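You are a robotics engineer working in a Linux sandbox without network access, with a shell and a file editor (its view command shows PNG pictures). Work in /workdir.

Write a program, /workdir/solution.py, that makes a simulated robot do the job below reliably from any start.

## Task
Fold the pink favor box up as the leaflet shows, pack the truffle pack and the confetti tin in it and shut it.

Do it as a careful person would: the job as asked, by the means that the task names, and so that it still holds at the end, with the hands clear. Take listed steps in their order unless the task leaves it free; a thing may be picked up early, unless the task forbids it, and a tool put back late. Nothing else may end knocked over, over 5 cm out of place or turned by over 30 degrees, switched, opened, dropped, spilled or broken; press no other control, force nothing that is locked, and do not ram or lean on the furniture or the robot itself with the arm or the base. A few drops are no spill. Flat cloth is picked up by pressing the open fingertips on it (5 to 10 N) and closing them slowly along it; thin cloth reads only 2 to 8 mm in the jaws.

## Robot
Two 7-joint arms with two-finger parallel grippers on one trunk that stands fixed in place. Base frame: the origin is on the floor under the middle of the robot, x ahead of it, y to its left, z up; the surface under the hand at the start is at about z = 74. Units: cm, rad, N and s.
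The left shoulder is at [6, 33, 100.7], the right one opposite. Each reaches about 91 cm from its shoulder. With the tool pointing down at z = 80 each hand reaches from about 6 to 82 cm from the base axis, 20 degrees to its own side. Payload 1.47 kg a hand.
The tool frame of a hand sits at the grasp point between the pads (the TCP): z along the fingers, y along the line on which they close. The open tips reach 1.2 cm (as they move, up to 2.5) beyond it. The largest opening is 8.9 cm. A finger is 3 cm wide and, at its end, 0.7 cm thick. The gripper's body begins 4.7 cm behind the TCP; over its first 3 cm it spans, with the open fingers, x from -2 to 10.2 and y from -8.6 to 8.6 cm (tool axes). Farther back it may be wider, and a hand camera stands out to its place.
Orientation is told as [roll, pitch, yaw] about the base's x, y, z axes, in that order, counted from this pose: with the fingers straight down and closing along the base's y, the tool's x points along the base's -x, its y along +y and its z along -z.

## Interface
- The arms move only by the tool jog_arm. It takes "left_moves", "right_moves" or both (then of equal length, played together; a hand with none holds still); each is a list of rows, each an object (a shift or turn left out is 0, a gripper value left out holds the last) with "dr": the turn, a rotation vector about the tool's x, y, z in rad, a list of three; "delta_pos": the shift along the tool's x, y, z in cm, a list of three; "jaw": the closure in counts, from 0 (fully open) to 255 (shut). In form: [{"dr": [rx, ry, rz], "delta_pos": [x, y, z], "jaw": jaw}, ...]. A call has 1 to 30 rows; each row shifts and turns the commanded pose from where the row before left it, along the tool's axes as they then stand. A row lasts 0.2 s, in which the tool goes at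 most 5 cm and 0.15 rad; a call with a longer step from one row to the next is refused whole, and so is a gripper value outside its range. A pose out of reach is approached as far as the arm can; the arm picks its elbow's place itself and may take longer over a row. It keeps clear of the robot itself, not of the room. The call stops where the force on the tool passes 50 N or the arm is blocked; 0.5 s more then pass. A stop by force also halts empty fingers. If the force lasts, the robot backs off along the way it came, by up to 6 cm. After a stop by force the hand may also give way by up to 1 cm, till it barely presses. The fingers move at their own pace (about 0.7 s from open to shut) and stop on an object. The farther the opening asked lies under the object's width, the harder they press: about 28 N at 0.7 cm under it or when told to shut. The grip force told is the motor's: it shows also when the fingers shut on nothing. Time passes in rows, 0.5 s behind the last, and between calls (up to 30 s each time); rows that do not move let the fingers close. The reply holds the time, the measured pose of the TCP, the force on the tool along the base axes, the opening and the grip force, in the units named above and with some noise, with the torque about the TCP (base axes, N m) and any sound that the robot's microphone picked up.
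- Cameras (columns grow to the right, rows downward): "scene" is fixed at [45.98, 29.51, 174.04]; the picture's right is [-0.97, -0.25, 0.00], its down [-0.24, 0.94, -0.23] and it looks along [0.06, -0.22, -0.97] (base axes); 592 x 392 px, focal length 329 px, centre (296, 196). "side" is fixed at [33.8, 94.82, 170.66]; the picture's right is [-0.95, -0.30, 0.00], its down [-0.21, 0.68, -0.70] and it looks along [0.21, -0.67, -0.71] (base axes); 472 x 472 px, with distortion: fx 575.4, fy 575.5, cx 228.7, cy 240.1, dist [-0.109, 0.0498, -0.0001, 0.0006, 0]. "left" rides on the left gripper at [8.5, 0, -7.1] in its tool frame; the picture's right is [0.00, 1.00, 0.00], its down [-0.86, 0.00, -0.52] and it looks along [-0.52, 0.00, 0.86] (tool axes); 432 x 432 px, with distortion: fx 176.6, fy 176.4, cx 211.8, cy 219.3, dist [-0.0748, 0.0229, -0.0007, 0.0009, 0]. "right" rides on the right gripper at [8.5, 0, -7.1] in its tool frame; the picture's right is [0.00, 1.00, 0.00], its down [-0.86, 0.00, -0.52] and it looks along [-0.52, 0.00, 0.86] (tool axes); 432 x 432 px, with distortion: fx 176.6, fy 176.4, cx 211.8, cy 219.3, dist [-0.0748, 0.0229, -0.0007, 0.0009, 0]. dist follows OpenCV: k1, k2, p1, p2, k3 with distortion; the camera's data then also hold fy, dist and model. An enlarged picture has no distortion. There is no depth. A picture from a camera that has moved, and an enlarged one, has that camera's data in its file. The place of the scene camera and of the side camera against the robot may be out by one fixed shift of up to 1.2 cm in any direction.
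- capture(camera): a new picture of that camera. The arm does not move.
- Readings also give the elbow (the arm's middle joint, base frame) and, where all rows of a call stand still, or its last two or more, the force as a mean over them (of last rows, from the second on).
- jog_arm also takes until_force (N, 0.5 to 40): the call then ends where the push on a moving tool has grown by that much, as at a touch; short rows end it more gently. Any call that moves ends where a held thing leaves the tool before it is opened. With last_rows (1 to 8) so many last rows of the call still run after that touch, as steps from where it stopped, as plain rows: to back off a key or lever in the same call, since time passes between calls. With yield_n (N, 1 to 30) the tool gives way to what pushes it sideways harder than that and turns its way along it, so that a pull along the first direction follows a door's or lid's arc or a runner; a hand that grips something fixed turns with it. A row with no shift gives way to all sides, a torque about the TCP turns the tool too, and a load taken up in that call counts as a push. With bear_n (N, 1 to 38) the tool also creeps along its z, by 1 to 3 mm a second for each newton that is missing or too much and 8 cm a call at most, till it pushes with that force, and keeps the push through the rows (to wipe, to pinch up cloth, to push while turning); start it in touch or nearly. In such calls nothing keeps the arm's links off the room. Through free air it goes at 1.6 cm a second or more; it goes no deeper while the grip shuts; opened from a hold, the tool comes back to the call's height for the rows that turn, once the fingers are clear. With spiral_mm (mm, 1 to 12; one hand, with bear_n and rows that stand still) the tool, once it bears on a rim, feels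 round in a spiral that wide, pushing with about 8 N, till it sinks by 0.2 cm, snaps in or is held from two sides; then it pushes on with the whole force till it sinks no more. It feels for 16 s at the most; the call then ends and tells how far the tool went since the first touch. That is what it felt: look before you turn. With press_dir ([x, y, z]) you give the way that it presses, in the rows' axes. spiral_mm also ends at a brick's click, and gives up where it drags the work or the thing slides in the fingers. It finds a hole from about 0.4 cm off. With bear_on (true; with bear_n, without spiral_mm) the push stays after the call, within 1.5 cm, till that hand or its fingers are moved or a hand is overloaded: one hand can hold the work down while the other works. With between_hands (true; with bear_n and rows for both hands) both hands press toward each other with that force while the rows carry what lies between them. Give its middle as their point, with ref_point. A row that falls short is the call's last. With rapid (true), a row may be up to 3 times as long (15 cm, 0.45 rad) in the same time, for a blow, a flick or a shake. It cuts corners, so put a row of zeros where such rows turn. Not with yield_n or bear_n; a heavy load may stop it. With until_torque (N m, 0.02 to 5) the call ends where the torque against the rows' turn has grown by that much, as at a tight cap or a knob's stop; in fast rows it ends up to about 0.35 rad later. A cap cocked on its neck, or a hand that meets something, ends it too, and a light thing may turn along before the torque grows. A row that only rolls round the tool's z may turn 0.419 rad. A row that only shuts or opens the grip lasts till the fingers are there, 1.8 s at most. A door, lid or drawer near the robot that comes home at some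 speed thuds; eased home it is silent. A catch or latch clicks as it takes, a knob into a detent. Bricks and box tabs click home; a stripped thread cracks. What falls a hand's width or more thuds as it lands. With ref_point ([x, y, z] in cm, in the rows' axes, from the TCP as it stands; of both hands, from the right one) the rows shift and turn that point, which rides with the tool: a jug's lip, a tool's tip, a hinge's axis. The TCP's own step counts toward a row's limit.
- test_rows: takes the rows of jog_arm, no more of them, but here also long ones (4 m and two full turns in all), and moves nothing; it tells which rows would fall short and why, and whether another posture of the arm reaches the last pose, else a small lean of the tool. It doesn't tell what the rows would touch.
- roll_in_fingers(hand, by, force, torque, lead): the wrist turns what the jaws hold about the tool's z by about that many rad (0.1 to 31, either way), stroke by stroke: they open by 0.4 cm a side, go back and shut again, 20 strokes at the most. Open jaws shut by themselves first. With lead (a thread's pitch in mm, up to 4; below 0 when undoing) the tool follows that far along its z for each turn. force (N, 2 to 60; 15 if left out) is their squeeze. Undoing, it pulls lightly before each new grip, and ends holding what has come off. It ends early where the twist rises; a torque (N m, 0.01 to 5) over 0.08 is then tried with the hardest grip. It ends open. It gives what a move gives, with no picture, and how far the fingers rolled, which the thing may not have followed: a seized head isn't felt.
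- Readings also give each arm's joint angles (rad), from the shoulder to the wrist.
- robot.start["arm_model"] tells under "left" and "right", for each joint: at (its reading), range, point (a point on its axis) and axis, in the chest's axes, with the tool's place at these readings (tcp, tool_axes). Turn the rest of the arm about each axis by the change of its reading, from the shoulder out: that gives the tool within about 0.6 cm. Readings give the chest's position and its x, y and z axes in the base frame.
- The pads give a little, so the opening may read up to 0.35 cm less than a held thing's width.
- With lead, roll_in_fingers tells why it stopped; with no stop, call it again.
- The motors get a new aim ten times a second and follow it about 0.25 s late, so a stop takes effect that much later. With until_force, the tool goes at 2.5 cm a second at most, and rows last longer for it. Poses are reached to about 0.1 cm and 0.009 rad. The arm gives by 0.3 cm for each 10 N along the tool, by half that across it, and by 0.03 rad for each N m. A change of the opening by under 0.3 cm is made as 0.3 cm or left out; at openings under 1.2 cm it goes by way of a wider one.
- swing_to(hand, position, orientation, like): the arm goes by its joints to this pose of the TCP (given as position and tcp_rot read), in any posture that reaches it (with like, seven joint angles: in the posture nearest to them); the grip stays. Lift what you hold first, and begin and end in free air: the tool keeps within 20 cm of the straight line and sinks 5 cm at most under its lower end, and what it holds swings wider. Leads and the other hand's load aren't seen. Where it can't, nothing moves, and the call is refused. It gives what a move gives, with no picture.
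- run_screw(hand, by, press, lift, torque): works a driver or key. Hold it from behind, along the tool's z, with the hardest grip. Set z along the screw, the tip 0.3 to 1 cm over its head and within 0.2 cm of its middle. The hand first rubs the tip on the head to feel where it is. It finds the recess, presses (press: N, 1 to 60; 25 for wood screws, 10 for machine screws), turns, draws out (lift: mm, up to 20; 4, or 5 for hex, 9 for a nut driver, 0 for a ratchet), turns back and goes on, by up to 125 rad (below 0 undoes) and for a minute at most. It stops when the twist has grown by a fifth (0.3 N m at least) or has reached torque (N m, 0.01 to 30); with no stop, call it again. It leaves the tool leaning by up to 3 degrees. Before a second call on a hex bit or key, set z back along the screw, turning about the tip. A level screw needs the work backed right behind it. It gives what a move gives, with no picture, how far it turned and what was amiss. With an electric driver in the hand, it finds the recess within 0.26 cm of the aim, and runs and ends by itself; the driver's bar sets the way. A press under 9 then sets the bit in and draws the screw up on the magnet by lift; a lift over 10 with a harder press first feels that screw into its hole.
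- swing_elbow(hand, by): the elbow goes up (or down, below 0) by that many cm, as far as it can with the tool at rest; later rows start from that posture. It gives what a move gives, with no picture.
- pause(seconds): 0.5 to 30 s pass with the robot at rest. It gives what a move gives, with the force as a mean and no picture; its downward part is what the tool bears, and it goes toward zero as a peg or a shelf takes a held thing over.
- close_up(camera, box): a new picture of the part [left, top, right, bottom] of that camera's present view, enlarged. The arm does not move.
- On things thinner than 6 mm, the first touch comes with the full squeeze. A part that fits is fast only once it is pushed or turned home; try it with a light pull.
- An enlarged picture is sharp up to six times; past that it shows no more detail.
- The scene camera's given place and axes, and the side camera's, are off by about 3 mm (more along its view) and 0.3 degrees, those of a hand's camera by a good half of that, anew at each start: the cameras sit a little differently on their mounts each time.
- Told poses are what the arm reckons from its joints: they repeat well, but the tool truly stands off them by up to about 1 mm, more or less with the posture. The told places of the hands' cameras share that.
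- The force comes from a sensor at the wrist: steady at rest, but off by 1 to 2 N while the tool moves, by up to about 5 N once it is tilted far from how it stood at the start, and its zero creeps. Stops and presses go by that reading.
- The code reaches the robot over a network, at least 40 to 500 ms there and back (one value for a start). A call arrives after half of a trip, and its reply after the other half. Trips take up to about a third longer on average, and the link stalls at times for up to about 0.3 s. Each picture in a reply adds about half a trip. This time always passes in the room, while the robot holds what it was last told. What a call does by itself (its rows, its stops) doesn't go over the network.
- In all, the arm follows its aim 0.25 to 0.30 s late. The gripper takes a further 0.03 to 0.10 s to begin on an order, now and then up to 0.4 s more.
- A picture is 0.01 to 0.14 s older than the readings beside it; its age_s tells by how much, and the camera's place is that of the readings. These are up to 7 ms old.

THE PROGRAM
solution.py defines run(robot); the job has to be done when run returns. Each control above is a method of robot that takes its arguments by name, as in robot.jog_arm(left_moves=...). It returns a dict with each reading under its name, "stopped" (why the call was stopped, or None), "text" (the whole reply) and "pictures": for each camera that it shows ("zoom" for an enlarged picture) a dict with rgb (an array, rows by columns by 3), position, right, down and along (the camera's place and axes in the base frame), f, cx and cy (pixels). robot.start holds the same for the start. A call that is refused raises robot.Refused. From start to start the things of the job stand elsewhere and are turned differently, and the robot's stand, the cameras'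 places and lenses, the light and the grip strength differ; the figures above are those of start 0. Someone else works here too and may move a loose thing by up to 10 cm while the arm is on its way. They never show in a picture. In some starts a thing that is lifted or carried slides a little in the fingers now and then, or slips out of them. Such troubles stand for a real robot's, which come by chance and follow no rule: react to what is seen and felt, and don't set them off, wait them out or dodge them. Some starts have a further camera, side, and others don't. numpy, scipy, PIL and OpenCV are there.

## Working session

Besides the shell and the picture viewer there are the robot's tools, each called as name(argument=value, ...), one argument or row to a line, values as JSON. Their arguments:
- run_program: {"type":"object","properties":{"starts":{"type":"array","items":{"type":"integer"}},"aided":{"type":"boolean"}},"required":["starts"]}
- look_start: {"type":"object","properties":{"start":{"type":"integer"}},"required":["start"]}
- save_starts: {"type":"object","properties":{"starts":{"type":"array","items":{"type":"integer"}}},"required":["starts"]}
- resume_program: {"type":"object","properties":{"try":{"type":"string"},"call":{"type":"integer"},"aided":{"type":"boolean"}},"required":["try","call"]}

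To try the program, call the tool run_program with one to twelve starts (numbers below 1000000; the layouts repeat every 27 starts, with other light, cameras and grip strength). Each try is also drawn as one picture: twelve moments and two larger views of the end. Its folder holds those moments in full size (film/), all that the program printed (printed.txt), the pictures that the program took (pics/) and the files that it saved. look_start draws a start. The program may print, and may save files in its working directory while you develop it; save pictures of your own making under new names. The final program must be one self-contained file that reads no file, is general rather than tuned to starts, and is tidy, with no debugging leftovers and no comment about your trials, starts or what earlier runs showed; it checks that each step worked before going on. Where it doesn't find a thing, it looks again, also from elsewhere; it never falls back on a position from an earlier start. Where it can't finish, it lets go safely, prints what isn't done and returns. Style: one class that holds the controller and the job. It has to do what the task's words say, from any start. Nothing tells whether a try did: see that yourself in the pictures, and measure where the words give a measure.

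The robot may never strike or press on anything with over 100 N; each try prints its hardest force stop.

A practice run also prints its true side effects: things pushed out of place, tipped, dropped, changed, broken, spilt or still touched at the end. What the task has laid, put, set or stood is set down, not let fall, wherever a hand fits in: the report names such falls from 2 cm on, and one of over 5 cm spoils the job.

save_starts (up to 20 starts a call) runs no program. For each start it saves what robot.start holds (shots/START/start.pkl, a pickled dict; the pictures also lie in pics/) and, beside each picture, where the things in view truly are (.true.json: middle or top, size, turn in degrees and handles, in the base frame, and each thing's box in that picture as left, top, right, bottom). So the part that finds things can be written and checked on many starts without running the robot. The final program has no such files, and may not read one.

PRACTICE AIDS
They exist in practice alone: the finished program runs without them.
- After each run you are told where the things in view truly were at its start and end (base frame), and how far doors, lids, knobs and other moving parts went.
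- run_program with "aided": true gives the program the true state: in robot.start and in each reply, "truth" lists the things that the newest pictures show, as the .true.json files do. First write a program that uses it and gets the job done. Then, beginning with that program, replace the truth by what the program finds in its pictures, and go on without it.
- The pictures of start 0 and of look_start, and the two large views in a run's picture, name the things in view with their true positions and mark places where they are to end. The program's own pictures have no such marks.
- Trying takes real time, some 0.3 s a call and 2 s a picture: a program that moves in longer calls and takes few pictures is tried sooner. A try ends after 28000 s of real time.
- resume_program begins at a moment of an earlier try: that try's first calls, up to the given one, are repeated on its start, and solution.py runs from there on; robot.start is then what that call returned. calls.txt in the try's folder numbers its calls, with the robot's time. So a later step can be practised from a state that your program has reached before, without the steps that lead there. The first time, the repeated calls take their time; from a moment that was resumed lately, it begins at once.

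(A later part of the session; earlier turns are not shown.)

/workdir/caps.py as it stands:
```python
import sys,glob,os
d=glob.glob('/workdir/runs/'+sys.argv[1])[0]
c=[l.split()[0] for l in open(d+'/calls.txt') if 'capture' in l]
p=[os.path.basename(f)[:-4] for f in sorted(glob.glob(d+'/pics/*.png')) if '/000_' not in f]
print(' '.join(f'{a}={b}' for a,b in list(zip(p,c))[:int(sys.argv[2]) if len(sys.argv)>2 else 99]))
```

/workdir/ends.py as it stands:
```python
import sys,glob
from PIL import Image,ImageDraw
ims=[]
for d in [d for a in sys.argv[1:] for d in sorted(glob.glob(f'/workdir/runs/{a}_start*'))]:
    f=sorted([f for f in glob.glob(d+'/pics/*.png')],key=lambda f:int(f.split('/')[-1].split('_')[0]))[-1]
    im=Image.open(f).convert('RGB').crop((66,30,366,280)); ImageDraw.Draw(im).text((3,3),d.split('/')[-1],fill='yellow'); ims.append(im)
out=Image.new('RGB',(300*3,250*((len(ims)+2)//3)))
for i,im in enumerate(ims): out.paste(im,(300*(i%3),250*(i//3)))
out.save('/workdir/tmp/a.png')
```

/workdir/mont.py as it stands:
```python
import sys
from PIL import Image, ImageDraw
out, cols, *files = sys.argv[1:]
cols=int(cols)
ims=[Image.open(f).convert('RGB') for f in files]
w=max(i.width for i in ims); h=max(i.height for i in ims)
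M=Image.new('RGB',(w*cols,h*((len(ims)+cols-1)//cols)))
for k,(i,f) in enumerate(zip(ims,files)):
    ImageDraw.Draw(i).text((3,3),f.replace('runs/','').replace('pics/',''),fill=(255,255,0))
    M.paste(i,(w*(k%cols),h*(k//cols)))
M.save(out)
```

run_program(
  starts=[49,50,52,54,55,56],
)

```text
start 49: the program ran to its end; ended at 1271 s after 585 calls; force stops 0; side effects: none; picture: runs/087_start49/film.png
truly, at the start (base frame, cm): pink favor box middle [63.8, 8.9, 74.1], turned 6.0 degrees; truffle pack middle [66.3, -20.2, 74.9], turned 18.0 degrees; pink favor box inside top [63.7, 9.1, 74.3], turned 6.0 degrees; confetti tin middle [75.8, 39.2, 74.9], turned 154.0 degrees; coupe glass middle [51.0, -48.3, 78.4], turned -90.0 degrees; coupe glass middle [56.4, -75.3, 78.4], turned -90.0 degrees; coupe glass middle [56.5, -41.5, 78.4], turned -90.0 degrees; drip tray middle [67.5, -58.5, 74.9], turned -90.0 degrees; coupe glass middle [67.0, -78.8, 78.4], turned -90.0 degrees; coupe glass middle [59.2, -85.4, 78.4], turned -90.0 degrees; coupe glass middle [66.9, -38.1, 78.4], turned -90.0 degrees; coupe glass middle [77.2, -76.0, 78.4], turned -90.0 degrees; coupe glass middle [59.0, -31.7, 78.4], turned -90.0 degrees; coupe glass middle [77.0, -41.1, 78.4], turned -90.0 degrees
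truly, at the end (base frame, cm): pink favor box middle [53.3, 6.6, 74.1], turned 1.0 degrees; truffle pack middle [53.3, 9.8, 75.2], turned 1.0 degrees; pink favor box inside top [53.3, 6.8, 74.3], turned 1.0 degrees; confetti tin middle [53.3, 4.3, 75.2], turned 64.0 degrees; coupe glass middle [51.0, -48.3, 78.4], turned -90.0 degrees; coupe glass middle [56.5, -41.5, 78.4], turned -90.0 degrees
truly, parts that move: pink favor box left side turns from 90 (shut) to 0 (open) degrees: -0 at the start, -0.1 to 156.7 on the way, 89.2 at the end; pink favor box left back ear turns from 90 (shut) to 0 (open) degrees: 0 at the start, -64.6 to 145.5 on the way, 89.7 at the end; pink favor box back wall turns from 90 (shut) to 0 (open) degrees: -0 at the start, -0.6 to 90.4 on the way, 87.8 at the end; pink favor box left front ear turns from 90 (shut) to 0 (open) degrees: -0 at the start, -64.7 to 144.5 on the way, 89.6 at the end; pink favor box left lid wing turns from 90 (shut) to 0 (open) degrees: 0 at the start, 0 to 164.5 on the way, 97.5 at the end; pink favor box front wall turns from 90 (shut) to 0 (open) degrees: -0 at the start, -0 to 90.4 on the way, 89.6 at the end; pink favor box lid turns from 90 (shut) to 0 (open) degrees: -0 at the start, -3 to 92 on the way, 92 at the end; pink favor box wall top turns from 90 (shut) to 0 (open) degrees: -0 at the start, -0.1 to 97.2 on the way, 81.2 at the end
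The box is folded, packed and shut.

start 50: the program ran to its end; ended at 1282 s after 628 calls; force stops 0; side effects: none; picture: runs/087_start50/film.png
truly, at the start (base frame, cm): pink favor box middle [56.4, -10.6, 74.1], turned 2.0 degrees; truffle pack middle [45.5, -37.2, 74.9], turned -6.0 degrees; pink favor box inside top [56.4, -10.5, 74.3], turned 2.0 degrees; confetti tin middle [45.8, 27.1, 74.9], turned -130.0 degrees; pink favor box left lid wing middle [45.5, 7.9, 74.1], turned to 0.0 degrees (shut 90.0, open 0.0); pink favor box lid middle [55.8, 7.9, 74.1], turned to -0.0 degrees (shut 90.0, open 0.0); pink favor box left back ear middle [44.6, -1.7, 74.1], turned to 0.0 degrees (shut 90.0, open 0.0); pink favor box lid flap middle [55.5, 16.4, 74.1], turned to -0.0 degrees (shut 90.0, open 0.0); pink favor box back wall middle [56.1, -1.1, 74.1], turned to -0.0 degrees (shut 90.0, open 0.0); pink favor box left front ear middle [45.2, -20.3, 74.1], turned to -0.0 degrees (shut 90.0, open 0.0); pink favor box left side middle [44.9, -11.0, 74.1], turned to -0.0 degrees (shut 90.0, open 0.0); pink favor box right lid wing middle [66.1, 8.5, 74.1], turned to 0.0 degrees (shut 90.0, open 0.0); pink favor box right back ear middle [67.6, -1.0, 74.1], turned to 0.0 degrees (shut 90.0, open 0.0); pink favor box wall top middle [56.8, -23.3, 74.1], turned to -0.0 degrees (shut 90.0, open 0.0); pink favor box inner wall middle [56.9, -26.5, 74.1], turned to -0.0 degrees (shut 90.0, open 0.0); pink favor box front wall middle [56.7, -20.2, 74.1], turned to -0.0 degrees (shut 90.0, open 0.0)
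truly, at the end (base frame, cm): pink favor box middle [55.4, 0.0, 74.1], turned 1.0 degrees; truffle pack middle [55.3, 3.1, 75.2], turned 1.0 degrees; pink favor box inside top [55.4, 0.1, 74.3], turned 1.0 degrees; confetti tin middle [55.5, -2.3, 75.2], turned 141.0 degrees; coupe glass middle [46.0, -63.3, 78.4], turned -90.0 degrees; coupe glass middle [51.5, -56.5, 78.4], turned -90.0 degrees; coupe glass middle [54.1, -46.7, 78.4], turned -90.0 degrees; coupe glass middle [61.9, -53.1, 78.4], turned -90.0 degrees
truly, parts that move: pink favor box left lid wing turns from 90 (shut) to 0 (open) degrees: 0 at the start, 0 to 157.2 on the way, 93.4 at the end; pink favor box lid turns from 90 (shut) to 0 (open) degrees: -0 at the start, -3 to 91.8 on the way, 91.8 at the end; pink favor box left back ear turns from 90 (shut) to 0 (open) degrees: 0 at the start, -67.5 to 144.6 on the way, 89.7 at the end; pink favor box lid flap turns from 90 (shut) to 0 (open) degrees: -0 at the start, -0 to 118.5 on the way, 88 at the end; pink favor box back wall turns from 90 (shut) to 0 (open) degrees: -0 at the start, -1.3 to 90.4 on the way, 87.8 at the end; pink favor box left front ear turns from 90 (shut) to 0 (open) degrees: -0 at the start, -67.5 to 143.6 on the way, 89.6 at the end; pink favor box left side turns from 90 (shut) to 0 (open) degrees: -0 at the start, -0 to 158.3 on the way, 89.2 at the end; pink favor box right lid wing turns from 90 (shut) to 0 (open) degrees: 0 at the start, 0 to 157.4 on the way, 93.6 at the end
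The box is folded, packed and shut.

start 52: the program ran to its end; ended at 1478 s after 642 calls; force stops 0; side effects: none; picture: runs/087_start52/film.png
truly, at the start (base frame, cm): pink favor box middle [50.4, -12.9, 74.1], turned 21.0 degrees; truffle pack middle [43.0, -36.3, 74.9], turned 176.0 degrees; pink favor box inside top [50.3, -12.8, 74.3], turned 21.0 degrees; confetti tin middle [62.5, 26.3, 74.9], turned 49.0 degrees; pink favor box right lid wing middle [53.2, 8.3, 74.1], turned to 0.0 degrees (shut 90.0, open 0.0); pink favor box lid middle [43.7, 4.3, 74.1], turned to -0.0 degrees (shut 90.0, open 0.0); pink favor box lid flap middle [40.6, 12.3, 74.1], turned to -0.0 degrees (shut 90.0, open 0.0); pink favor box right back ear middle [57.7, -0.2, 74.1], turned to 0.0 degrees (shut 90.0, open 0.0); coupe glass middle [49.1, -46.7, 78.4], turned -90.0 degrees; pink favor box back wall middle [46.9, -4.1, 74.1], turned to -0.0 degrees (shut 90.0, open 0.0); pink favor box left front ear middle [43.0, -25.7, 74.1], turned to -0.0 degrees (shut 90.0, open 0.0); pink favor box left lid wing middle [34.0, 0.9, 74.1], turned to 0.0 degrees (shut 90.0, open 0.0); pink favor box inner wall middle [56.1, -27.7, 74.1], turned to -0.0 degrees (shut 90.0, open 0.0); pink favor box wall top middle [55.0, -24.8, 74.1], turned to -0.0 degrees (shut 90.0, open 0.0); pink favor box left side middle [39.6, -17.1, 74.1], turned to -0.0 degrees (shut 90.0, open 0.0); pink favor box front wall middle [53.8, -21.8, 74.1], turned to -0.0 degrees (shut 90.0, open 0.0)
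truly, at the end (base frame, cm): pink favor box middle [50.2, 0.6, 74.1], turned 0.0 degrees; truffle pack middle [50.1, 3.9, 75.2], turned -180.0 degrees; pink favor box inside top [50.2, 0.8, 74.3], turned 0.0 degrees; confetti tin middle [50.2, -1.7, 75.2], turned -42.0 degrees; coupe glass middle [41.0, -63.3, 78.4], turned -90.0 degrees; coupe glass middle [46.5, -56.5, 78.4], turned -90.0 degrees; coupe glass middle [49.1, -46.7, 78.4], turned -90.0 degrees; coupe glass middle [56.9, -53.1, 78.4], turned -90.0 degrees
truly, parts that move: pink favor box right lid wing turns from 90 (shut) to 0 (open) degrees: 0 at the start, 0 to 156.3 on the way, 93.1 at the end; pink favor box lid turns from 90 (shut) to 0 (open) degrees: -0 at the start, -3 to 91.9 on the way, 91.9 at the end; pink favor box lid flap turns from 90 (shut) to 0 (open) degrees: -0 at the start, -0 to 117.1 on the way, 87.9 at the end; pink favor box right back ear turns from 90 (shut) to 0 (open) degrees: 0 at the start, -60.5 to 144.7 on the way, 89.6 at the end; pink favor box back wall turns from 90 (shut) to 0 (open) degrees: -0 at the start, -0.7 to 90.5 on the way, 87.8 at the end; pink favor box left front ear turns from 90 (shut) to 0 (open) degrees: -0 at the start, -67.5 to 144.6 on the way, 89.6 at the end; pink favor box left lid wing turns from 90 (shut) to 0 (open) degrees: 0 at the start, 0 to 165.6 on the way, 98 at the end; pink favor box inner wall turns from 90 (shut) to 0 (open) degrees: -0 at the start, -0.8 to 109.4 on the way, 98 at the end
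The box is folded, packed and shut.

start 54: the program ran to its end; ended at 1168 s after 624 calls; force stops 0; side effects: none; picture: runs/087_start54/film.png
truly, at the start (base frame, cm): pink favor box middle [58.6, 1.9, 74.1], turned -19.0 degrees; truffle pack middle [52.3, -26.4, 74.9], turned -20.0 degrees; pink favor box inside top [58.6, 2.1, 74.3], turned -19.0 degrees; confetti tin middle [61.2, 38.0, 74.9], turned -32.0 degrees; pink favor box inner wall middle [53.4, -13.1, 74.1], turned to -0.0 degrees (shut 90.0, open 0.0); pink favor box wall top middle [54.4, -10.1, 74.1], turned to -0.0 degrees (shut 90.0, open 0.0); pink favor box left front ear middle [44.7, -3.1, 74.1], turned to -0.0 degrees (shut 90.0, open 0.0); pink favor box front wall middle [55.4, -7.1, 74.1], turned to -0.0 degrees (shut 90.0, open 0.0); coupe glass middle [59.0, -36.6, 78.4], turned -90.0 degrees; pink favor box left side middle [47.7, 5.7, 74.1], turned to -0.0 degrees (shut 90.0, open 0.0); pink favor box left back ear middle [50.7, 14.4, 74.1], turned to 0.0 degrees (shut 90.0, open 0.0); pink favor box left lid wing middle [55.0, 23.1, 74.1], turned to 0.0 degrees (shut 90.0, open 0.0); pink favor box right front ear middle [66.4, -10.6, 74.1], turned to -0.0 degrees (shut 90.0, open 0.0); coupe glass middle [56.5, -46.5, 78.4], turned -90.0 degrees; pink favor box back wall middle [61.7, 10.9, 74.1], turned to -0.0 degrees (shut 90.0, open 0.0); coupe glass middle [66.9, -43.1, 78.4], turned -90.0 degrees
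truly, at the end (base frame, cm): pink favor box middle [53.6, 0.8, 74.1], turned -1.0 degrees; truffle pack middle [53.6, 4.1, 75.2], turned -1.0 degrees; pink favor box inside top [53.7, 1.0, 74.3], turned -1.0 degrees; confetti tin middle [53.6, -1.4, 75.2], turned -123.0 degrees; coupe glass middle [51.0, -53.3, 78.4], turned -90.0 degrees; coupe glass middle [56.5, -46.5, 78.4], turned -90.0 degrees; coupe glass middle [59.0, -36.6, 78.4], turned -90.0 degrees
truly, parts that move: pink favor box inner wall turns from 90 (shut) to 0 (open) degrees: -0 at the start, -0 to 109.3 on the way, 98.1 at the end; pink favor box wall top turns from 90 (shut) to 0 (open) degrees: -0 at the start, -0.1 to 97.5 on the way, 81.1 at the end; pink favor box left front ear turns from 90 (shut) to 0 (open) degrees: -0 at the start, -63.5 to 143.9 on the way, 89.6 at the end; pink favor box front wall turns from 90 (shut) to 0 (open) degrees: -0 at the start, -0 to 90.4 on the way, 89.6 at the end; pink favor box left side turns from 90 (shut) to 0 (open) degrees: -0 at the start, -0.1 to 156.3 on the way, 89.2 at the end; pink favor box left back ear turns from 90 (shut) to 0 (open) degrees: 0 at the start, -63.4 to 145.3 on the way, 89.7 at the end; pink favor box left lid wing turns from 90 (shut) to 0 (open) degrees: 0 at the start, 0 to 163 on the way, 97.1 at the end; pink favor box right front ear turns from 90 (shut) to 0 (open) degrees: -0 at the start, -58.8 to 143.7 on the way, 89.6 at the end
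The box is folded, packed and shut.

start 55: the program ran to its end; ended at 1444 s after 619 calls; force stops 0; side effects: none; picture: runs/087_start55/film.png
truly, at the start (base frame, cm): pink favor box middle [54.2, -0.4, 74.1], turned 29.0 degrees; truffle pack middle [54.2, -25.6, 74.9], turned 27.0 degrees; pink favor box inside top [54.2, -0.3, 74.3], turned 29.0 degrees; confetti tin middle [70.8, 31.3, 74.9], turned 13.0 degrees; pink favor box left front ear middle [48.7, -14.1, 74.1], turned to -0.0 degrees (shut 90.0, open 0.0); pink favor box left side middle [44.2, -6.0, 74.1], turned to -0.0 degrees (shut 90.0, open 0.0); coupe glass middle [54.0, -36.7, 78.4], turned -90.0 degrees; pink favor box front wall middle [58.9, -8.8, 74.1], turned to -0.0 degrees (shut 90.0, open 0.0); pink favor box wall top middle [60.4, -11.5, 74.1], turned to -0.0 degrees (shut 90.0, open 0.0); pink favor box inner wall middle [61.9, -14.3, 74.1], turned to -0.0 degrees (shut 90.0, open 0.0); pink favor box left back ear middle [39.7, 2.1, 74.1], turned to 0.0 degrees (shut 90.0, open 0.0); coupe glass middle [51.5, -46.5, 78.4], turned -90.0 degrees; pink favor box back wall middle [49.6, 7.9, 74.1], turned to -0.0 degrees (shut 90.0, open 0.0); coupe glass middle [61.9, -43.1, 78.4], turned -90.0 degrees; coupe glass middle [69.3, -36.2, 78.4], turned -90.0 degrees; pink favor box left lid wing middle [36.1, 11.1, 74.1], turned to 0.0 degrees (shut 90.0, open 0.0)
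truly, at the end (base frame, cm): pink favor box middle [55.2, 1.6, 74.1], turned 3.0 degrees; truffle pack middle [54.9, 4.7, 75.2], turned 3.0 degrees; pink favor box inside top [55.2, 1.7, 74.3], turned 3.0 degrees; confetti tin middle [55.4, -0.5, 75.2], turned -74.0 degrees; coupe glass middle [46.0, -53.3, 78.4], turned -90.0 degrees; coupe glass middle [51.5, -46.5, 78.4], turned -90.0 degrees; coupe glass middle [54.0, -36.7, 78.4], turned -90.0 degrees
truly, parts that move: pink favor box left front ear turns from 90 (shut) to 0 (open) degrees: -0 at the start, -67.7 to 142.8 on the way, 89.6 at the end; pink favor box left side turns from 90 (shut) to 0 (open) degrees: -0 at the start, -0 to 157.7 on the way, 89.2 at the end; pink favor box front wall turns from 90 (shut) to 0 (open) degrees: -0 at the start, -0 to 90.4 on the way, 89.6 at the end; pink favor box wall top turns from 90 (shut) to 0 (open) degrees: -0 at the start, -0.1 to 97.3 on the way, 80.9 at the end; pink favor box inner wall turns from 90 (shut) to 0 (open) degrees: -0 at the start, -0.4 to 109.5 on the way, 98.3 at the end; pink favor box left back ear turns from 90 (shut) to 0 (open) degrees: 0 at the start, -67.7 to 143.4 on the way, 89.7 at the end; pink favor box back wall turns from 90 (shut) to 0 (open) degrees: -0 at the start, -0.9 to 90.4 on the way, 87.8 at the end; pink favor box left lid wing turns from 90 (shut) to 0 (open) degrees: 0 at the start, 0 to 157.3 on the way, 93.2 at the end
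The box is folded, packed and shut.

start 56: the program ran to its end; ended at 1255 s after 596 calls; force stops 0; side effects: none; picture: runs/087_start56/film.png
truly, at the start (base frame, cm): pink favor box middle [64.1, -5.8, 74.1], turned 23.0 degrees; truffle pack middle [80.8, -35.0, 74.9], turned -17.0 degrees; pink favor box inside top [64.0, -5.6, 74.3], turned 23.0 degrees; confetti tin middle [63.4, 27.2, 74.9], turned -171.0 degrees; coupe glass middle [51.0, -63.3, 78.4], turned -90.0 degrees; pink favor box left lid wing middle [47.1, 7.4, 74.1], turned to 0.0 degrees (shut 90.0, open 0.0); pink favor box lid flap middle [53.3, 19.0, 74.1], turned to -0.0 degrees (shut 90.0, open 0.0); pink favor box lid middle [56.7, 11.2, 74.1], turned to -0.0 degrees (shut 90.0, open 0.0); coupe glass middle [56.5, -56.5, 78.4], turned -90.0 degrees; pink favor box left back ear middle [49.8, -1.9, 74.1], turned to 0.0 degrees (shut 90.0, open 0.0); pink favor box back wall middle [60.3, 2.9, 74.1], turned to -0.0 degrees (shut 90.0, open 0.0); pink favor box right lid wing middle [66.1, 15.6, 74.1], turned to 0.0 degrees (shut 90.0, open 0.0); coupe glass middle [59.1, -46.6, 78.4], turned -90.0 degrees; pink favor box left side middle [53.5, -10.4, 74.1], turned to -0.0 degrees (shut 90.0, open 0.0); pink favor box right back ear middle [71.0, 7.3, 74.1], turned to 0.0 degrees (shut 90.0, open 0.0); coupe glass middle [66.9, -53.1, 78.4], turned -90.0 degrees
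truly, at the end (base frame, cm): pink favor box middle [52.9, 0.3, 74.1], turned 3.0 degrees; truffle pack middle [52.6, 3.5, 75.2], turned 2.0 degrees; pink favor box inside top [52.9, 0.5, 74.3], turned 3.0 degrees; confetti tin middle [53.2, -1.9, 75.2], turned 102.0 degrees; coupe glass middle [51.0, -63.3, 78.4], turned -90.0 degrees; coupe glass middle [56.5, -56.5, 78.4], turned -90.0 degrees; coupe glass middle [59.1, -46.6, 78.4], turned -90.0 degrees
truly, parts that move: pink favor box left lid wing turns from 90 (shut) to 0 (open) degrees: 0 at the start, 0 to 156.6 on the way, 92.9 at the end; pink favor box lid flap turns from 90 (shut) to 0 (open) degrees: -0 at the start, -0 to 118.9 on the way, 88.5 at the end; pink favor box lid turns from 90 (shut) to 0 (open) degrees: -0 at the start, -3 to 91.2 on the way, 91.2 at the end; pink favor box left back ear turns from 90 (shut) to 0 (open) degrees: 0 at the start, -64.1 to 143.5 on the way, 89.6 at the end; pink favor box back wall turns from 90 (shut) to 0 (open) degrees: -0 at the start, -1.3 to 90.4 on the way, 87.7 at the end; pink favor box right lid wing turns from 90 (shut) to 0 (open) degrees: 0 at the start, 0 to 157.2 on the way, 93.2 at the end; pink favor box left side turns from 90 (shut) to 0 (open) degrees: -0 at the start, -0.1 to 156.8 on the way, 89.2 at the end; pink favor box right back ear turns from 90 (shut) to 0 (open) degrees: 0 at the start, -72.4 to 145.2 on the way, 89.6 at the end
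The box is folded, packed and shut.
```

```bash
cd /workdir; cmp solution.py runs/087_start56/solution.py && echo "solution.py unchanged"; ls runs | tail -7; python3 ends.py 087
```

```text
solution.py unchanged
086_start48
087_start49
087_start50
087_start52
087_start54
087_start55
087_start56
```

View /workdir/tmp/a.png

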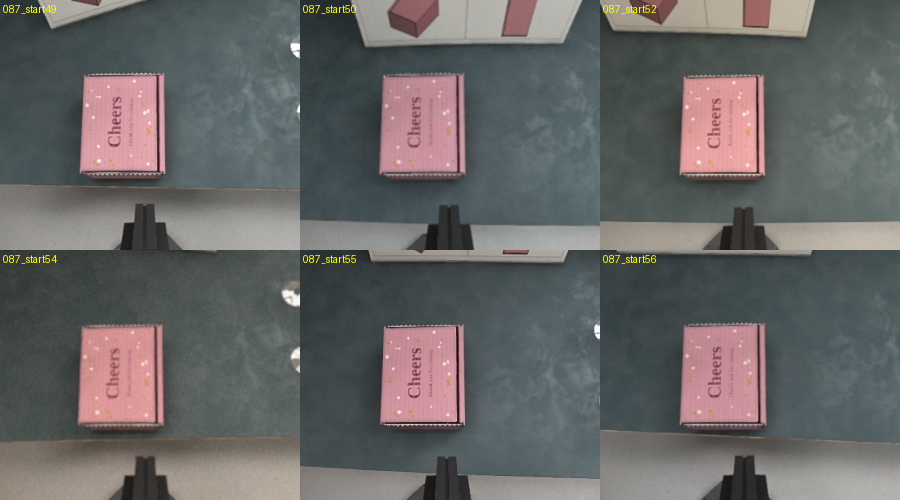

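run_program(
  starts=[58,78,80,114,125,66],
)

```text
start 58: the program ran to its end; ended at 1157 s after 584 calls; force stops 0; side effects: none; picture: runs/088_start58/film.png
truly, at the start (base frame, cm): pink favor box middle [61.8, -3.2, 74.1], turned 34.0 degrees; truffle pack middle [60.6, -29.9, 74.9], turned 143.0 degrees; pink favor box inside top [61.7, -3.1, 74.3], turned 34.0 degrees; confetti tin middle [76.3, 23.5, 74.9], turned -12.0 degrees; coupe glass middle [56.0, -58.3, 78.4], turned -90.0 degrees; coupe glass middle [61.5, -51.5, 78.4], turned -90.0 degrees; coupe glass middle [64.1, -41.6, 78.4], turned -90.0 degrees
truly, at the end (base frame, cm): pink favor box middle [57.2, -0.4, 74.1], turned 3.0 degrees; truffle pack middle [56.9, 2.9, 75.2], turned -177.0 degrees; pink favor box inside top [57.1, -0.2, 74.3], turned 3.0 degrees; confetti tin middle [57.4, -2.5, 75.2], turned -98.0 degrees; coupe glass middle [56.0, -58.3, 78.4], turned -90.0 degrees; coupe glass middle [61.5, -51.5, 78.4], turned -90.0 degrees
truly, parts that move: pink favor box left side turns from 90 (shut) to 0 (open) degrees: 0 at the start, -1 to 156.6 on the way, 89.2 at the end; pink favor box left back ear turns from 90 (shut) to 0 (open) degrees: 0 at the start, -63.4 to 144.6 on the way, 89.7 at the end; pink favor box back wall turns from 90 (shut) to 0 (open) degrees: -0 at the start, -0.3 to 90.4 on the way, 87.8 at the end; pink favor box left front ear turns from 90 (shut) to 0 (open) degrees: -0 at the start, -63.5 to 143.7 on the way, 89.6 at the end; pink favor box left lid wing turns from 90 (shut) to 0 (open) degrees: 0 at the start, -1.4 to 162.3 on the way, 96.5 at the end; pink favor box front wall turns from 90 (shut)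 to 0 (open) degrees: -0 at the start, -0 to 90.4 on the way, 89.6 at the end; pink favor box lid turns from 90 (shut) to 0 (open) degrees: -0 at the start, -2.6 to 91.4 on the way, 91.4 at the end; pink favor box wall top turns from 90 (shut) to 0 (open) degrees: -0 at the start, -0.1 to 97.2 on the way, 80.9 at the end
The box is folded, packed and shut.

start 78: the program ran to its end; ended at 1249 s after 610 calls; force stops 0; side effects: none; picture: runs/088_start78/film.png
truly, at the start (base frame, cm): pink favor box middle [62.0, -5.1, 74.1], turned 7.0 degrees; truffle pack middle [70.7, -26.8, 74.9], turned 14.0 degrees; pink favor box inside top [62.0, -4.9, 74.3], turned 7.0 degrees; confetti tin middle [53.6, 30.2, 74.9], turned 70.0 degrees; coupe glass middle [59.0, -36.6, 78.4], turned -90.0 degrees; coupe glass middle [66.9, -43.1, 78.4], turned -90.0 degrees; coupe glass middle [74.3, -36.2, 78.4], turned -90.0 degrees; coupe glass middle [56.5, -46.5, 78.4], turned -90.0 degrees; pink favor box inner wall middle [63.9, -20.8, 74.1], turned to -0.0 degrees (shut 90.0, open 0.0); pink favor box wall top middle [63.5, -17.7, 74.1], turned to -0.0 degrees (shut 90.0, open 0.0); pink favor box left lid wing middle [49.4, 12.3, 74.1], turned to 0.0 degrees (shut 90.0, open 0.0); pink favor box lid flap middle [58.6, 21.7, 74.1], turned to -0.0 degrees (shut 90.0, open 0.0); pink favor box front wall middle [63.2, -14.6, 74.1], turned to -0.0 degrees (shut 90.0, open 0.0); pink favor box left front ear middle [51.7, -15.7, 74.1], turned to -0.0 degrees (shut 90.0, open 0.0); coupe glass middle [77.1, -46.1, 78.4], turned -90.0 degrees; pink favor box lid middle [59.7, 13.3, 74.1], turned to -0.0 degrees (shut 90.0, open 0.0)
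truly, at the end (base frame, cm): pink favor box middle [53.0, 1.7, 74.1], turned 1.0 degrees; truffle pack middle [52.8, 5.1, 75.2], turned 0.0 degrees; pink favor box inside top [53.0, 1.8, 74.3], turned 1.0 degrees; confetti tin middle [53.1, -0.5, 75.2], turned -19.0 degrees; coupe glass middle [51.0, -53.3, 78.4], turned -90.0 degrees; coupe glass middle [56.5, -46.5, 78.4], turned -90.0 degrees; coupe glass middle [59.0, -36.6, 78.4], turned -90.0 degrees
truly, parts that move: pink favor box inner wall turns from 90 (shut) to 0 (open) degrees: -0 at the start, -0.5 to 109.5 on the way, 98.6 at the end; pink favor box wall top turns from 90 (shut) to 0 (open) degrees: -0 at the start, -0.1 to 97 on the way, 80.6 at the end; pink favor box left lid wing turns from 90 (shut) to 0 (open) degrees: 0 at the start, -0.1 to 156.3 on the way, 92.7 at the end; pink favor box lid flap turns from 90 (shut) to 0 (open) degrees: -0 at the start, -0 to 116.7 on the way, 88 at the end; pink favor box front wall turns from 90 (shut) to 0 (open) degrees: -0 at the start, -0 to 90.4 on the way, 89.6 at the end; pink favor box left front ear turns from 90 (shut) to 0 (open) degrees: -0 at the start, -63.4 to 144 on the way, 89.6 at the end; pink favor box lid turns from 90 (shut) to 0 (open) degrees: -0 at the start, -0.4 to 91.8 on the way, 91.8 at the end; pink favor box right front ear turns from 90 (shut) to 0 (open) degrees: -0 at the start, -49.1 to 143.7 on the way, 89.6 at the end
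The box is folded, packed and shut.

start 80: the program ran to its end; ended at 1140 s after 587 calls; force stops 0; side effects: none; picture: runs/088_start80/film.png
truly, at the start (base frame, cm): pink favor box middle [57.9, -6.7, 74.1], turned 23.0 degrees; truffle pack middle [48.8, -28.5, 74.9], turned 174.0 degrees; pink favor box inside top [57.8, -6.5, 74.3], turned 23.0 degrees; confetti tin middle [52.4, 32.3, 74.9], turned 20.0 degrees; pink favor box lid flap middle [47.4, 18.2, 74.1], turned to -0.0 degrees (shut 90.0, open 0.0); pink favor box lid middle [50.7, 10.4, 74.1], turned to -0.0 degrees (shut 90.0, open 0.0); pink favor box left lid wing middle [41.1, 6.6, 74.1], turned to 0.0 degrees (shut 90.0, open 0.0); pink favor box back wall middle [54.2, 2.1, 74.1], turned to -0.0 degrees (shut 90.0, open 0.0); pink favor box right lid wing middle [60.1, 14.7, 74.1], turned to 0.0 degrees (shut 90.0, open 0.0); pink favor box left back ear middle [43.7, -2.6, 74.1], turned to 0.0 degrees (shut 90.0, open 0.0); pink favor box left side middle [47.3, -11.2, 74.1], turned to -0.0 degrees (shut 90.0, open 0.0); pink favor box left front ear middle [50.9, -19.7, 74.1], turned to -0.0 degrees (shut 90.0, open 0.0); pink favor box right back ear middle [64.9, 6.3, 74.1], turned to 0.0 degrees (shut 90.0, open 0.0); pink favor box front wall middle [61.6, -15.5, 74.1], turned to -0.0 degrees (shut 90.0, open 0.0); pink favor box wall top middle [62.9, -18.4, 74.1], turned to -0.0 degrees (shut 90.0, open 0.0); coupe glass middle [54.1, -41.7, 78.4], turned -90.0 degrees
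truly, at the end (base frame, cm): pink favor box middle [55.5, 0.8, 74.1], turned 1.0 degrees; truffle pack middle [55.4, 4.1, 75.2], turned -179.0 degrees; pink favor box inside top [55.5, 1.0, 74.3], turned 1.0 degrees; confetti tin middle [55.7, -1.4, 75.2], turned -69.0 degrees; coupe glass middle [46.0, -58.3, 78.4], turned -90.0 degrees; coupe glass middle [51.5, -51.5, 78.4], turned -90.0 degrees; coupe glass middle [54.1, -41.7, 78.4], turned -90.0 degrees; coupe glass middle [61.9, -48.1, 78.4], turned -90.0 degrees
truly, parts that move: pink favor box lid flap turns from 90 (shut) to 0 (open) degrees: -0 at the start, -0 to 116.4 on the way, 88 at the end; pink favor box lid turns from 90 (shut) to 0 (open) degrees: -0 at the start, -3 to 91.8 on the way, 91.8 at the end; pink favor box left lid wing turns from 90 (shut) to 0 (open) degrees: 0 at the start, 0 to 161.6 on the way, 95.9 at the end; pink favor box back wall turns from 90 (shut) to 0 (open) degrees: -0 at the start, -0.3 to 90.4 on the way, 87.8 at the end; pink favor box right lid wing turns from 90 (shut) to 0 (open) degrees: 0 at the start, 0 to 158.5 on the way, 92.7 at the end; pink favor box left back ear turns from 90 (shut) to 0 (open) degrees: 0 at the start, -68 to 144.4 on the way, 89.5 at the end; pink favor box left side turns from 90 (shut) to 0 (open) degrees: -0 at the start, -0 to 157.7 on the way, 89.2 at the end; pink favor box left front ear turns from 90 (shut) to 0 (open) degrees: -0 at the start, -68.1 to 143.6 on the way, 89.6 at the end
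The box is folded, packed and shut.

start 114: the program ran to its end; ended at 1182 s after 564 calls; force stops 0; side effects: none; picture: runs/088_start114/film.png
truly, at the start (base frame, cm): pink favor box middle [57.6, -2.4, 74.1], turned 172.0 degrees; truffle pack middle [76.7, -31.5, 74.9], turned -16.0 degrees; pink favor box inside top [57.6, -2.6, 74.3], turned 172.0 degrees; confetti tin middle [57.3, 31.6, 74.9], turned 30.0 degrees; pink favor box right front ear middle [47.5, 8.3, 74.1], turned to -0.0 degrees (shut 90.0, open 0.0); coupe glass middle [51.0, -63.3, 78.4], turned -90.0 degrees; pink favor box inner wall middle [59.8, 13.3, 74.1], turned to -0.0 degrees (shut 90.0, open 0.0); pink favor box wall top middle [59.4, 10.1, 74.1], turned to -0.0 degrees (shut 90.0, open 0.0); pink favor box right side middle [46.2, -0.8, 74.1], turned to -0.0 degrees (shut 90.0, open 0.0); pink favor box front wall middle [58.9, 7.0, 74.1], turned to -0.0 degrees (shut 90.0, open 0.0); coupe glass middle [56.5, -56.5, 78.4], turned -90.0 degrees; coupe glass middle [59.1, -46.6, 78.4], turned -90.0 degrees; pink favor box right back ear middle [44.9, -10.0, 74.1], turned to 0.0 degrees (shut 90.0, open 0.0); pink favor box left front ear middle [70.3, 5.1, 74.1], turned to -0.0 degrees (shut 90.0, open 0.0); coupe glass middle [66.9, -53.1, 78.4], turned -90.0 degrees; pink favor box back wall middle [56.2, -11.9, 74.1], turned to -0.0 degrees (shut 90.0, open 0.0)
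truly, at the end (base frame, cm): pink favor box middle [53.3, 2.4, 74.1], turned 178.0 degrees; truffle pack middle [53.2, -0.7, 75.2], turned -2.0 degrees; pink favor box inside top [53.3, 2.3, 74.3], turned 178.0 degrees; confetti tin middle [53.4, 4.9, 75.2], turned -61.0 degrees; coupe glass middle [51.0, -63.3, 78.4], turned -90.0 degrees; coupe glass middle [56.5, -56.5, 78.4], turned -90.0 degrees; coupe glass middle [59.1, -46.6, 78.4], turned -90.0 degrees
truly, parts that move: pink favor box right front ear turns from 90 (shut) to 0 (open) degrees: -0 at the start, -53.1 to 143.3 on the way, 89.6 at the end; pink favor box inner wall turns from 90 (shut) to 0 (open) degrees: -0 at the start, -0 to 109.7 on the way, 97.8 at the end; pink favor box wall top turns from 90 (shut) to 0 (open) degrees: -0 at the start, -0.1 to 97.6 on the way, 81.4 at the end; pink favor box right side turns from 90 (shut) to 0 (open) degrees: -0 at the start, -0.1 to 153.1 on the way, 89.3 at the end; pink favor box front wall turns from 90 (shut) to 0 (open) degrees: -0 at the start, -0 to 90.3 on the way, 89.6 at the end; pink favor box right back ear turns from 90 (shut) to 0 (open) degrees: 0 at the start, -53 to 145.9 on the way, 89.7 at the end; pink favor box left front ear turns from 90 (shut) to 0 (open) degrees: -0 at the start, -58 to 144.9 on the way, 89.6 at the end; pink favor box back wall turns from 90 (shut) to 0 (open) degrees: -0 at the start, -0.2 to 90.5 on the way, 87.8 at the end
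The box is folded, packed and shut.

start 125: the program ran to its end; ended at 1153 s after 548 calls; force stops 0; side effects: none; picture: runs/088_start125/film.png
truly, at the start (base frame, cm): pink favor box middle [64.0, -14.9, 74.1], turned -3.0 degrees; truffle pack middle [62.8, -39.7, 74.9], turned 158.0 degrees; pink favor box inside top [64.0, -14.8, 74.3], turned -3.0 degrees; confetti tin middle [61.2, 20.1, 74.9], turned 177.0 degrees; pink favor box inner wall middle [63.1, -30.8, 74.1], turned to -0.0 degrees (shut 90.0, open 0.0); pink favor box wall top middle [63.2, -27.6, 74.1], turned to -0.0 degrees (shut 90.0, open 0.0); pink favor box front wall middle [63.4, -24.5, 74.1], turned to -0.0 degrees (shut 90.0, open 0.0); pink favor box left front ear middle [51.9, -23.5, 74.1], turned to -0.0 degrees (shut 90.0, open 0.0); coupe glass middle [64.1, -51.6, 78.4], turned -90.0 degrees; pink favor box right front ear middle [74.9, -24.8, 74.1], turned to -0.0 degrees (shut 90.0, open 0.0); pink favor box left side middle [52.5, -14.3, 74.1], turned to -0.0 degrees (shut 90.0, open 0.0); pink favor box left lid wing middle [54.7, 4.4, 74.1], turned to 0.0 degrees (shut 90.0, open 0.0); pink favor box right side middle [75.4, -15.6, 74.1], turned to -0.0 degrees (shut 90.0, open 0.0); pink favor box left back ear middle [53.0, -5.1, 74.1], turned to 0.0 degrees (shut 90.0, open 0.0); coupe glass middle [79.3, -51.2, 78.4], turned -90.0 degrees; pink favor box lid flap middle [65.5, 12.1, 74.1], turned to -0.0 degrees (shut 90.0, open 0.0)
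truly, at the end (base frame, cm): pink favor box middle [57.0, -3.1, 74.2], turned -1.0 degrees; truffle pack middle [62.8, -39.7, 74.9], turned 158.0 degrees; pink favor box inside top [57.0, -2.9, 74.3], turned -1.0 degrees; confetti tin middle [76.2, 25.0, 74.9], turned 177.0 degrees; coupe glass middle [56.0, -68.3, 78.4], turned -90.0 degrees
truly, parts that move: pink favor box inner wall turns from 90 (shut) to 0 (open) degrees: -0 at the start, -0 to 0.1 on the way, 0 at the end; pink favor box wall top turns from 90 (shut) to 0 (open) degrees: -0 at the start, -0.1 to 0.1 on the way, -0 at the end; pink favor box front wall turns from 90 (shut) to 0 (open) degrees: -0 at the start, -0 to 0.3 on the way, 0 at the end; pink favor box left front ear turns from 90 (shut) to 0 (open) degrees: -0 at the start, -68 to 0.2 on the way, -36.8 at the end; pink favor box right front ear turns from 90 (shut) to 0 (open) degrees: -0 at the start, -72.3 to -0 on the way, -40.9 at the end; pink favor box left side turns from 90 (shut) to 0 (open) degrees: -0 at the start, -1.1 to 158.3 on the way, 76.5 at the end; pink favor box left lid wing turns from 90 (shut) to 0 (open) degrees: 0 at the start, 0 to 0 on the way, 0 at the end; pink favor box right side turns from 90 (shut) to 0 (open) degrees: -0 at the start, -0 to 159.1 on the way, 85.5 at the end
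Trouble: an ear does not stay in
Trouble: an ear does not stay in
Trouble: an ear does not stay in
Trouble: an ear does not stay in
Trouble: an ear does not stay in
Trouble: an ear does not stay in
Not done: the ears; the front wall; its tabs; the back wall, wings and flap; packing the truffle pack; packing the confetti tin; shutting

start 66: the program ran to its end; ended at 1238 s after 647 calls; force stops 0; side effects: none; picture: runs/088_start66/film.png
truly, at the start (base frame, cm): pink favor box middle [46.9, -0.3, 74.1], turned 1.0 degrees; truffle pack middle [52.1, -27.0, 74.9], turned -3.0 degrees; pink favor box inside top [46.9, -0.2, 74.3], turned 1.0 degrees; confetti tin middle [44.4, 36.7, 74.9], turned 153.0 degrees; pink favor box wall top middle [47.2, -13.1, 74.1], turned to -0.0 degrees (shut 90.0, open 0.0); pink favor box inner wall middle [47.3, -16.2, 74.1], turned to -0.0 degrees (shut 90.0, open 0.0); pink favor box front wall middle [47.1, -9.9, 74.1], turned to -0.0 degrees (shut 90.0, open 0.0); pink favor box left front ear middle [35.6, -9.9, 74.1], turned to -0.0 degrees (shut 90.0, open 0.0); pink favor box right front ear middle [58.6, -9.3, 74.1], turned to -0.0 degrees (shut 90.0, open 0.0); pink favor box lid flap middle [46.2, 26.7, 74.1], turned to -0.0 degrees (shut 90.0, open 0.0); pink favor box left side middle [35.4, -0.6, 74.1], turned to -0.0 degrees (shut 90.0, open 0.0); pink favor box lid middle [46.4, 18.2, 74.1], turned to -0.0 degrees (shut 90.0, open 0.0); coupe glass middle [49.0, -36.7, 78.4], turned -90.0 degrees; pink favor box left lid wing middle [36.1, 18.2, 74.1], turned to 0.0 degrees (shut 90.0, open 0.0); pink favor box right lid wing middle [56.7, 18.7, 74.1], turned to 0.0 degrees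 (shut 90.0, open 0.0); pink favor box right side middle [58.4, -0.1, 74.1], turned to -0.0 degrees (shut 90.0, open 0.0)
truly, at the end (base frame, cm): pink favor box middle [50.3, 0.1, 74.1], turned 0.0 degrees; truffle pack middle [50.1, 3.4, 75.2], turned 0.0 degrees; pink favor box inside top [50.3, 0.3, 74.3], turned 0.0 degrees; confetti tin middle [50.4, -2.2, 75.2], turned 63.0 degrees; coupe glass middle [41.0, -53.3, 78.4], turned -90.0 degrees; coupe glass middle [46.5, -46.5, 78.4], turned -90.0 degrees; coupe glass middle [49.0, -36.7, 78.4], turned -90.0 degrees; coupe glass middle [56.9, -43.1, 78.4], turned -90.0 degrees; coupe glass middle [46.4, -80.3, 78.4], turned -90.0 degrees; drip tray middle [57.5, -63.5, 74.9], turned -90.0 degrees
truly, parts that move: pink favor box wall top turns from 90 (shut) to 0 (open) degrees: -0 at the start, -0.1 to 97.6 on the way, 81.8 at the end; pink favor box inner wall turns from 90 (shut) to 0 (open) degrees: -0 at the start, -0 to 109 on the way, 97.4 at the end; pink favor box front wall turns from 90 (shut) to 0 (open) degrees: -0 at the start, -0 to 90.3 on the way, 89.6 at the end; pink favor box left front ear turns from 90 (shut) to 0 (open) degrees: -0 at the start, -65.9 to 143.8 on the way, 89.6 at the end; pink favor box right front ear turns from 90 (shut) to 0 (open) degrees: -0 at the start, -71.9 to 143.7 on the way, 89.6 at the end; pink favor box lid flap turns from 90 (shut) to 0 (open) degrees: -0 at the start, -0 to 118.4 on the way, 89.4 at the end; pink favor box left side turns from 90 (shut) to 0 (open) degrees: -0 at the start, -0 to 157.1 on the way, 89 at the end; pink favor box lid turns from 90 (shut) to 0 (open) degrees: -0 at the start, -0.2 to 90.1 on the way, 90.1 at the end
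Trouble: the arm was stopped in row 5 (right hand): the held thing left the tool; the commanded pose is now the measured one
The box is folded, packed and shut.
```

```bash
cd /workdir; cmp solution.py runs/088_start66/solution.py && echo "solution.py unchanged"; python3 caps.py 088_start125; ls runs/088_start125/pics/*.png | sed -n 21,32p > /tmp/l; python3 mont.py tmp/a.png 4 $(cat /tmp/l)
```

```text
solution.py unchanged
004_scene=3 009_right=7 013_right=10 019_left=15 022_left=18 028_left=23 046_right=37 067_left=54 072_right=58 091_left=73 095_left=76 098_left=79 102_left=82 107_right=86 110_right=89 114_right=92 118_left=96 131_left=107 174_left=145 189_left=158 230_left=195 241_left=205 253_left=216 324_left=283 338_left=296 351_left=309 374_left=330 386_left=342 402_left=357 415_left=369 427_left=381 445_left=398 457_left=410 470_left=422 487_left=438 499_left=450 512_left=462 528_left=478 541_left=490 553_left=502 570_left=519 583_left=531 595_left=543
```

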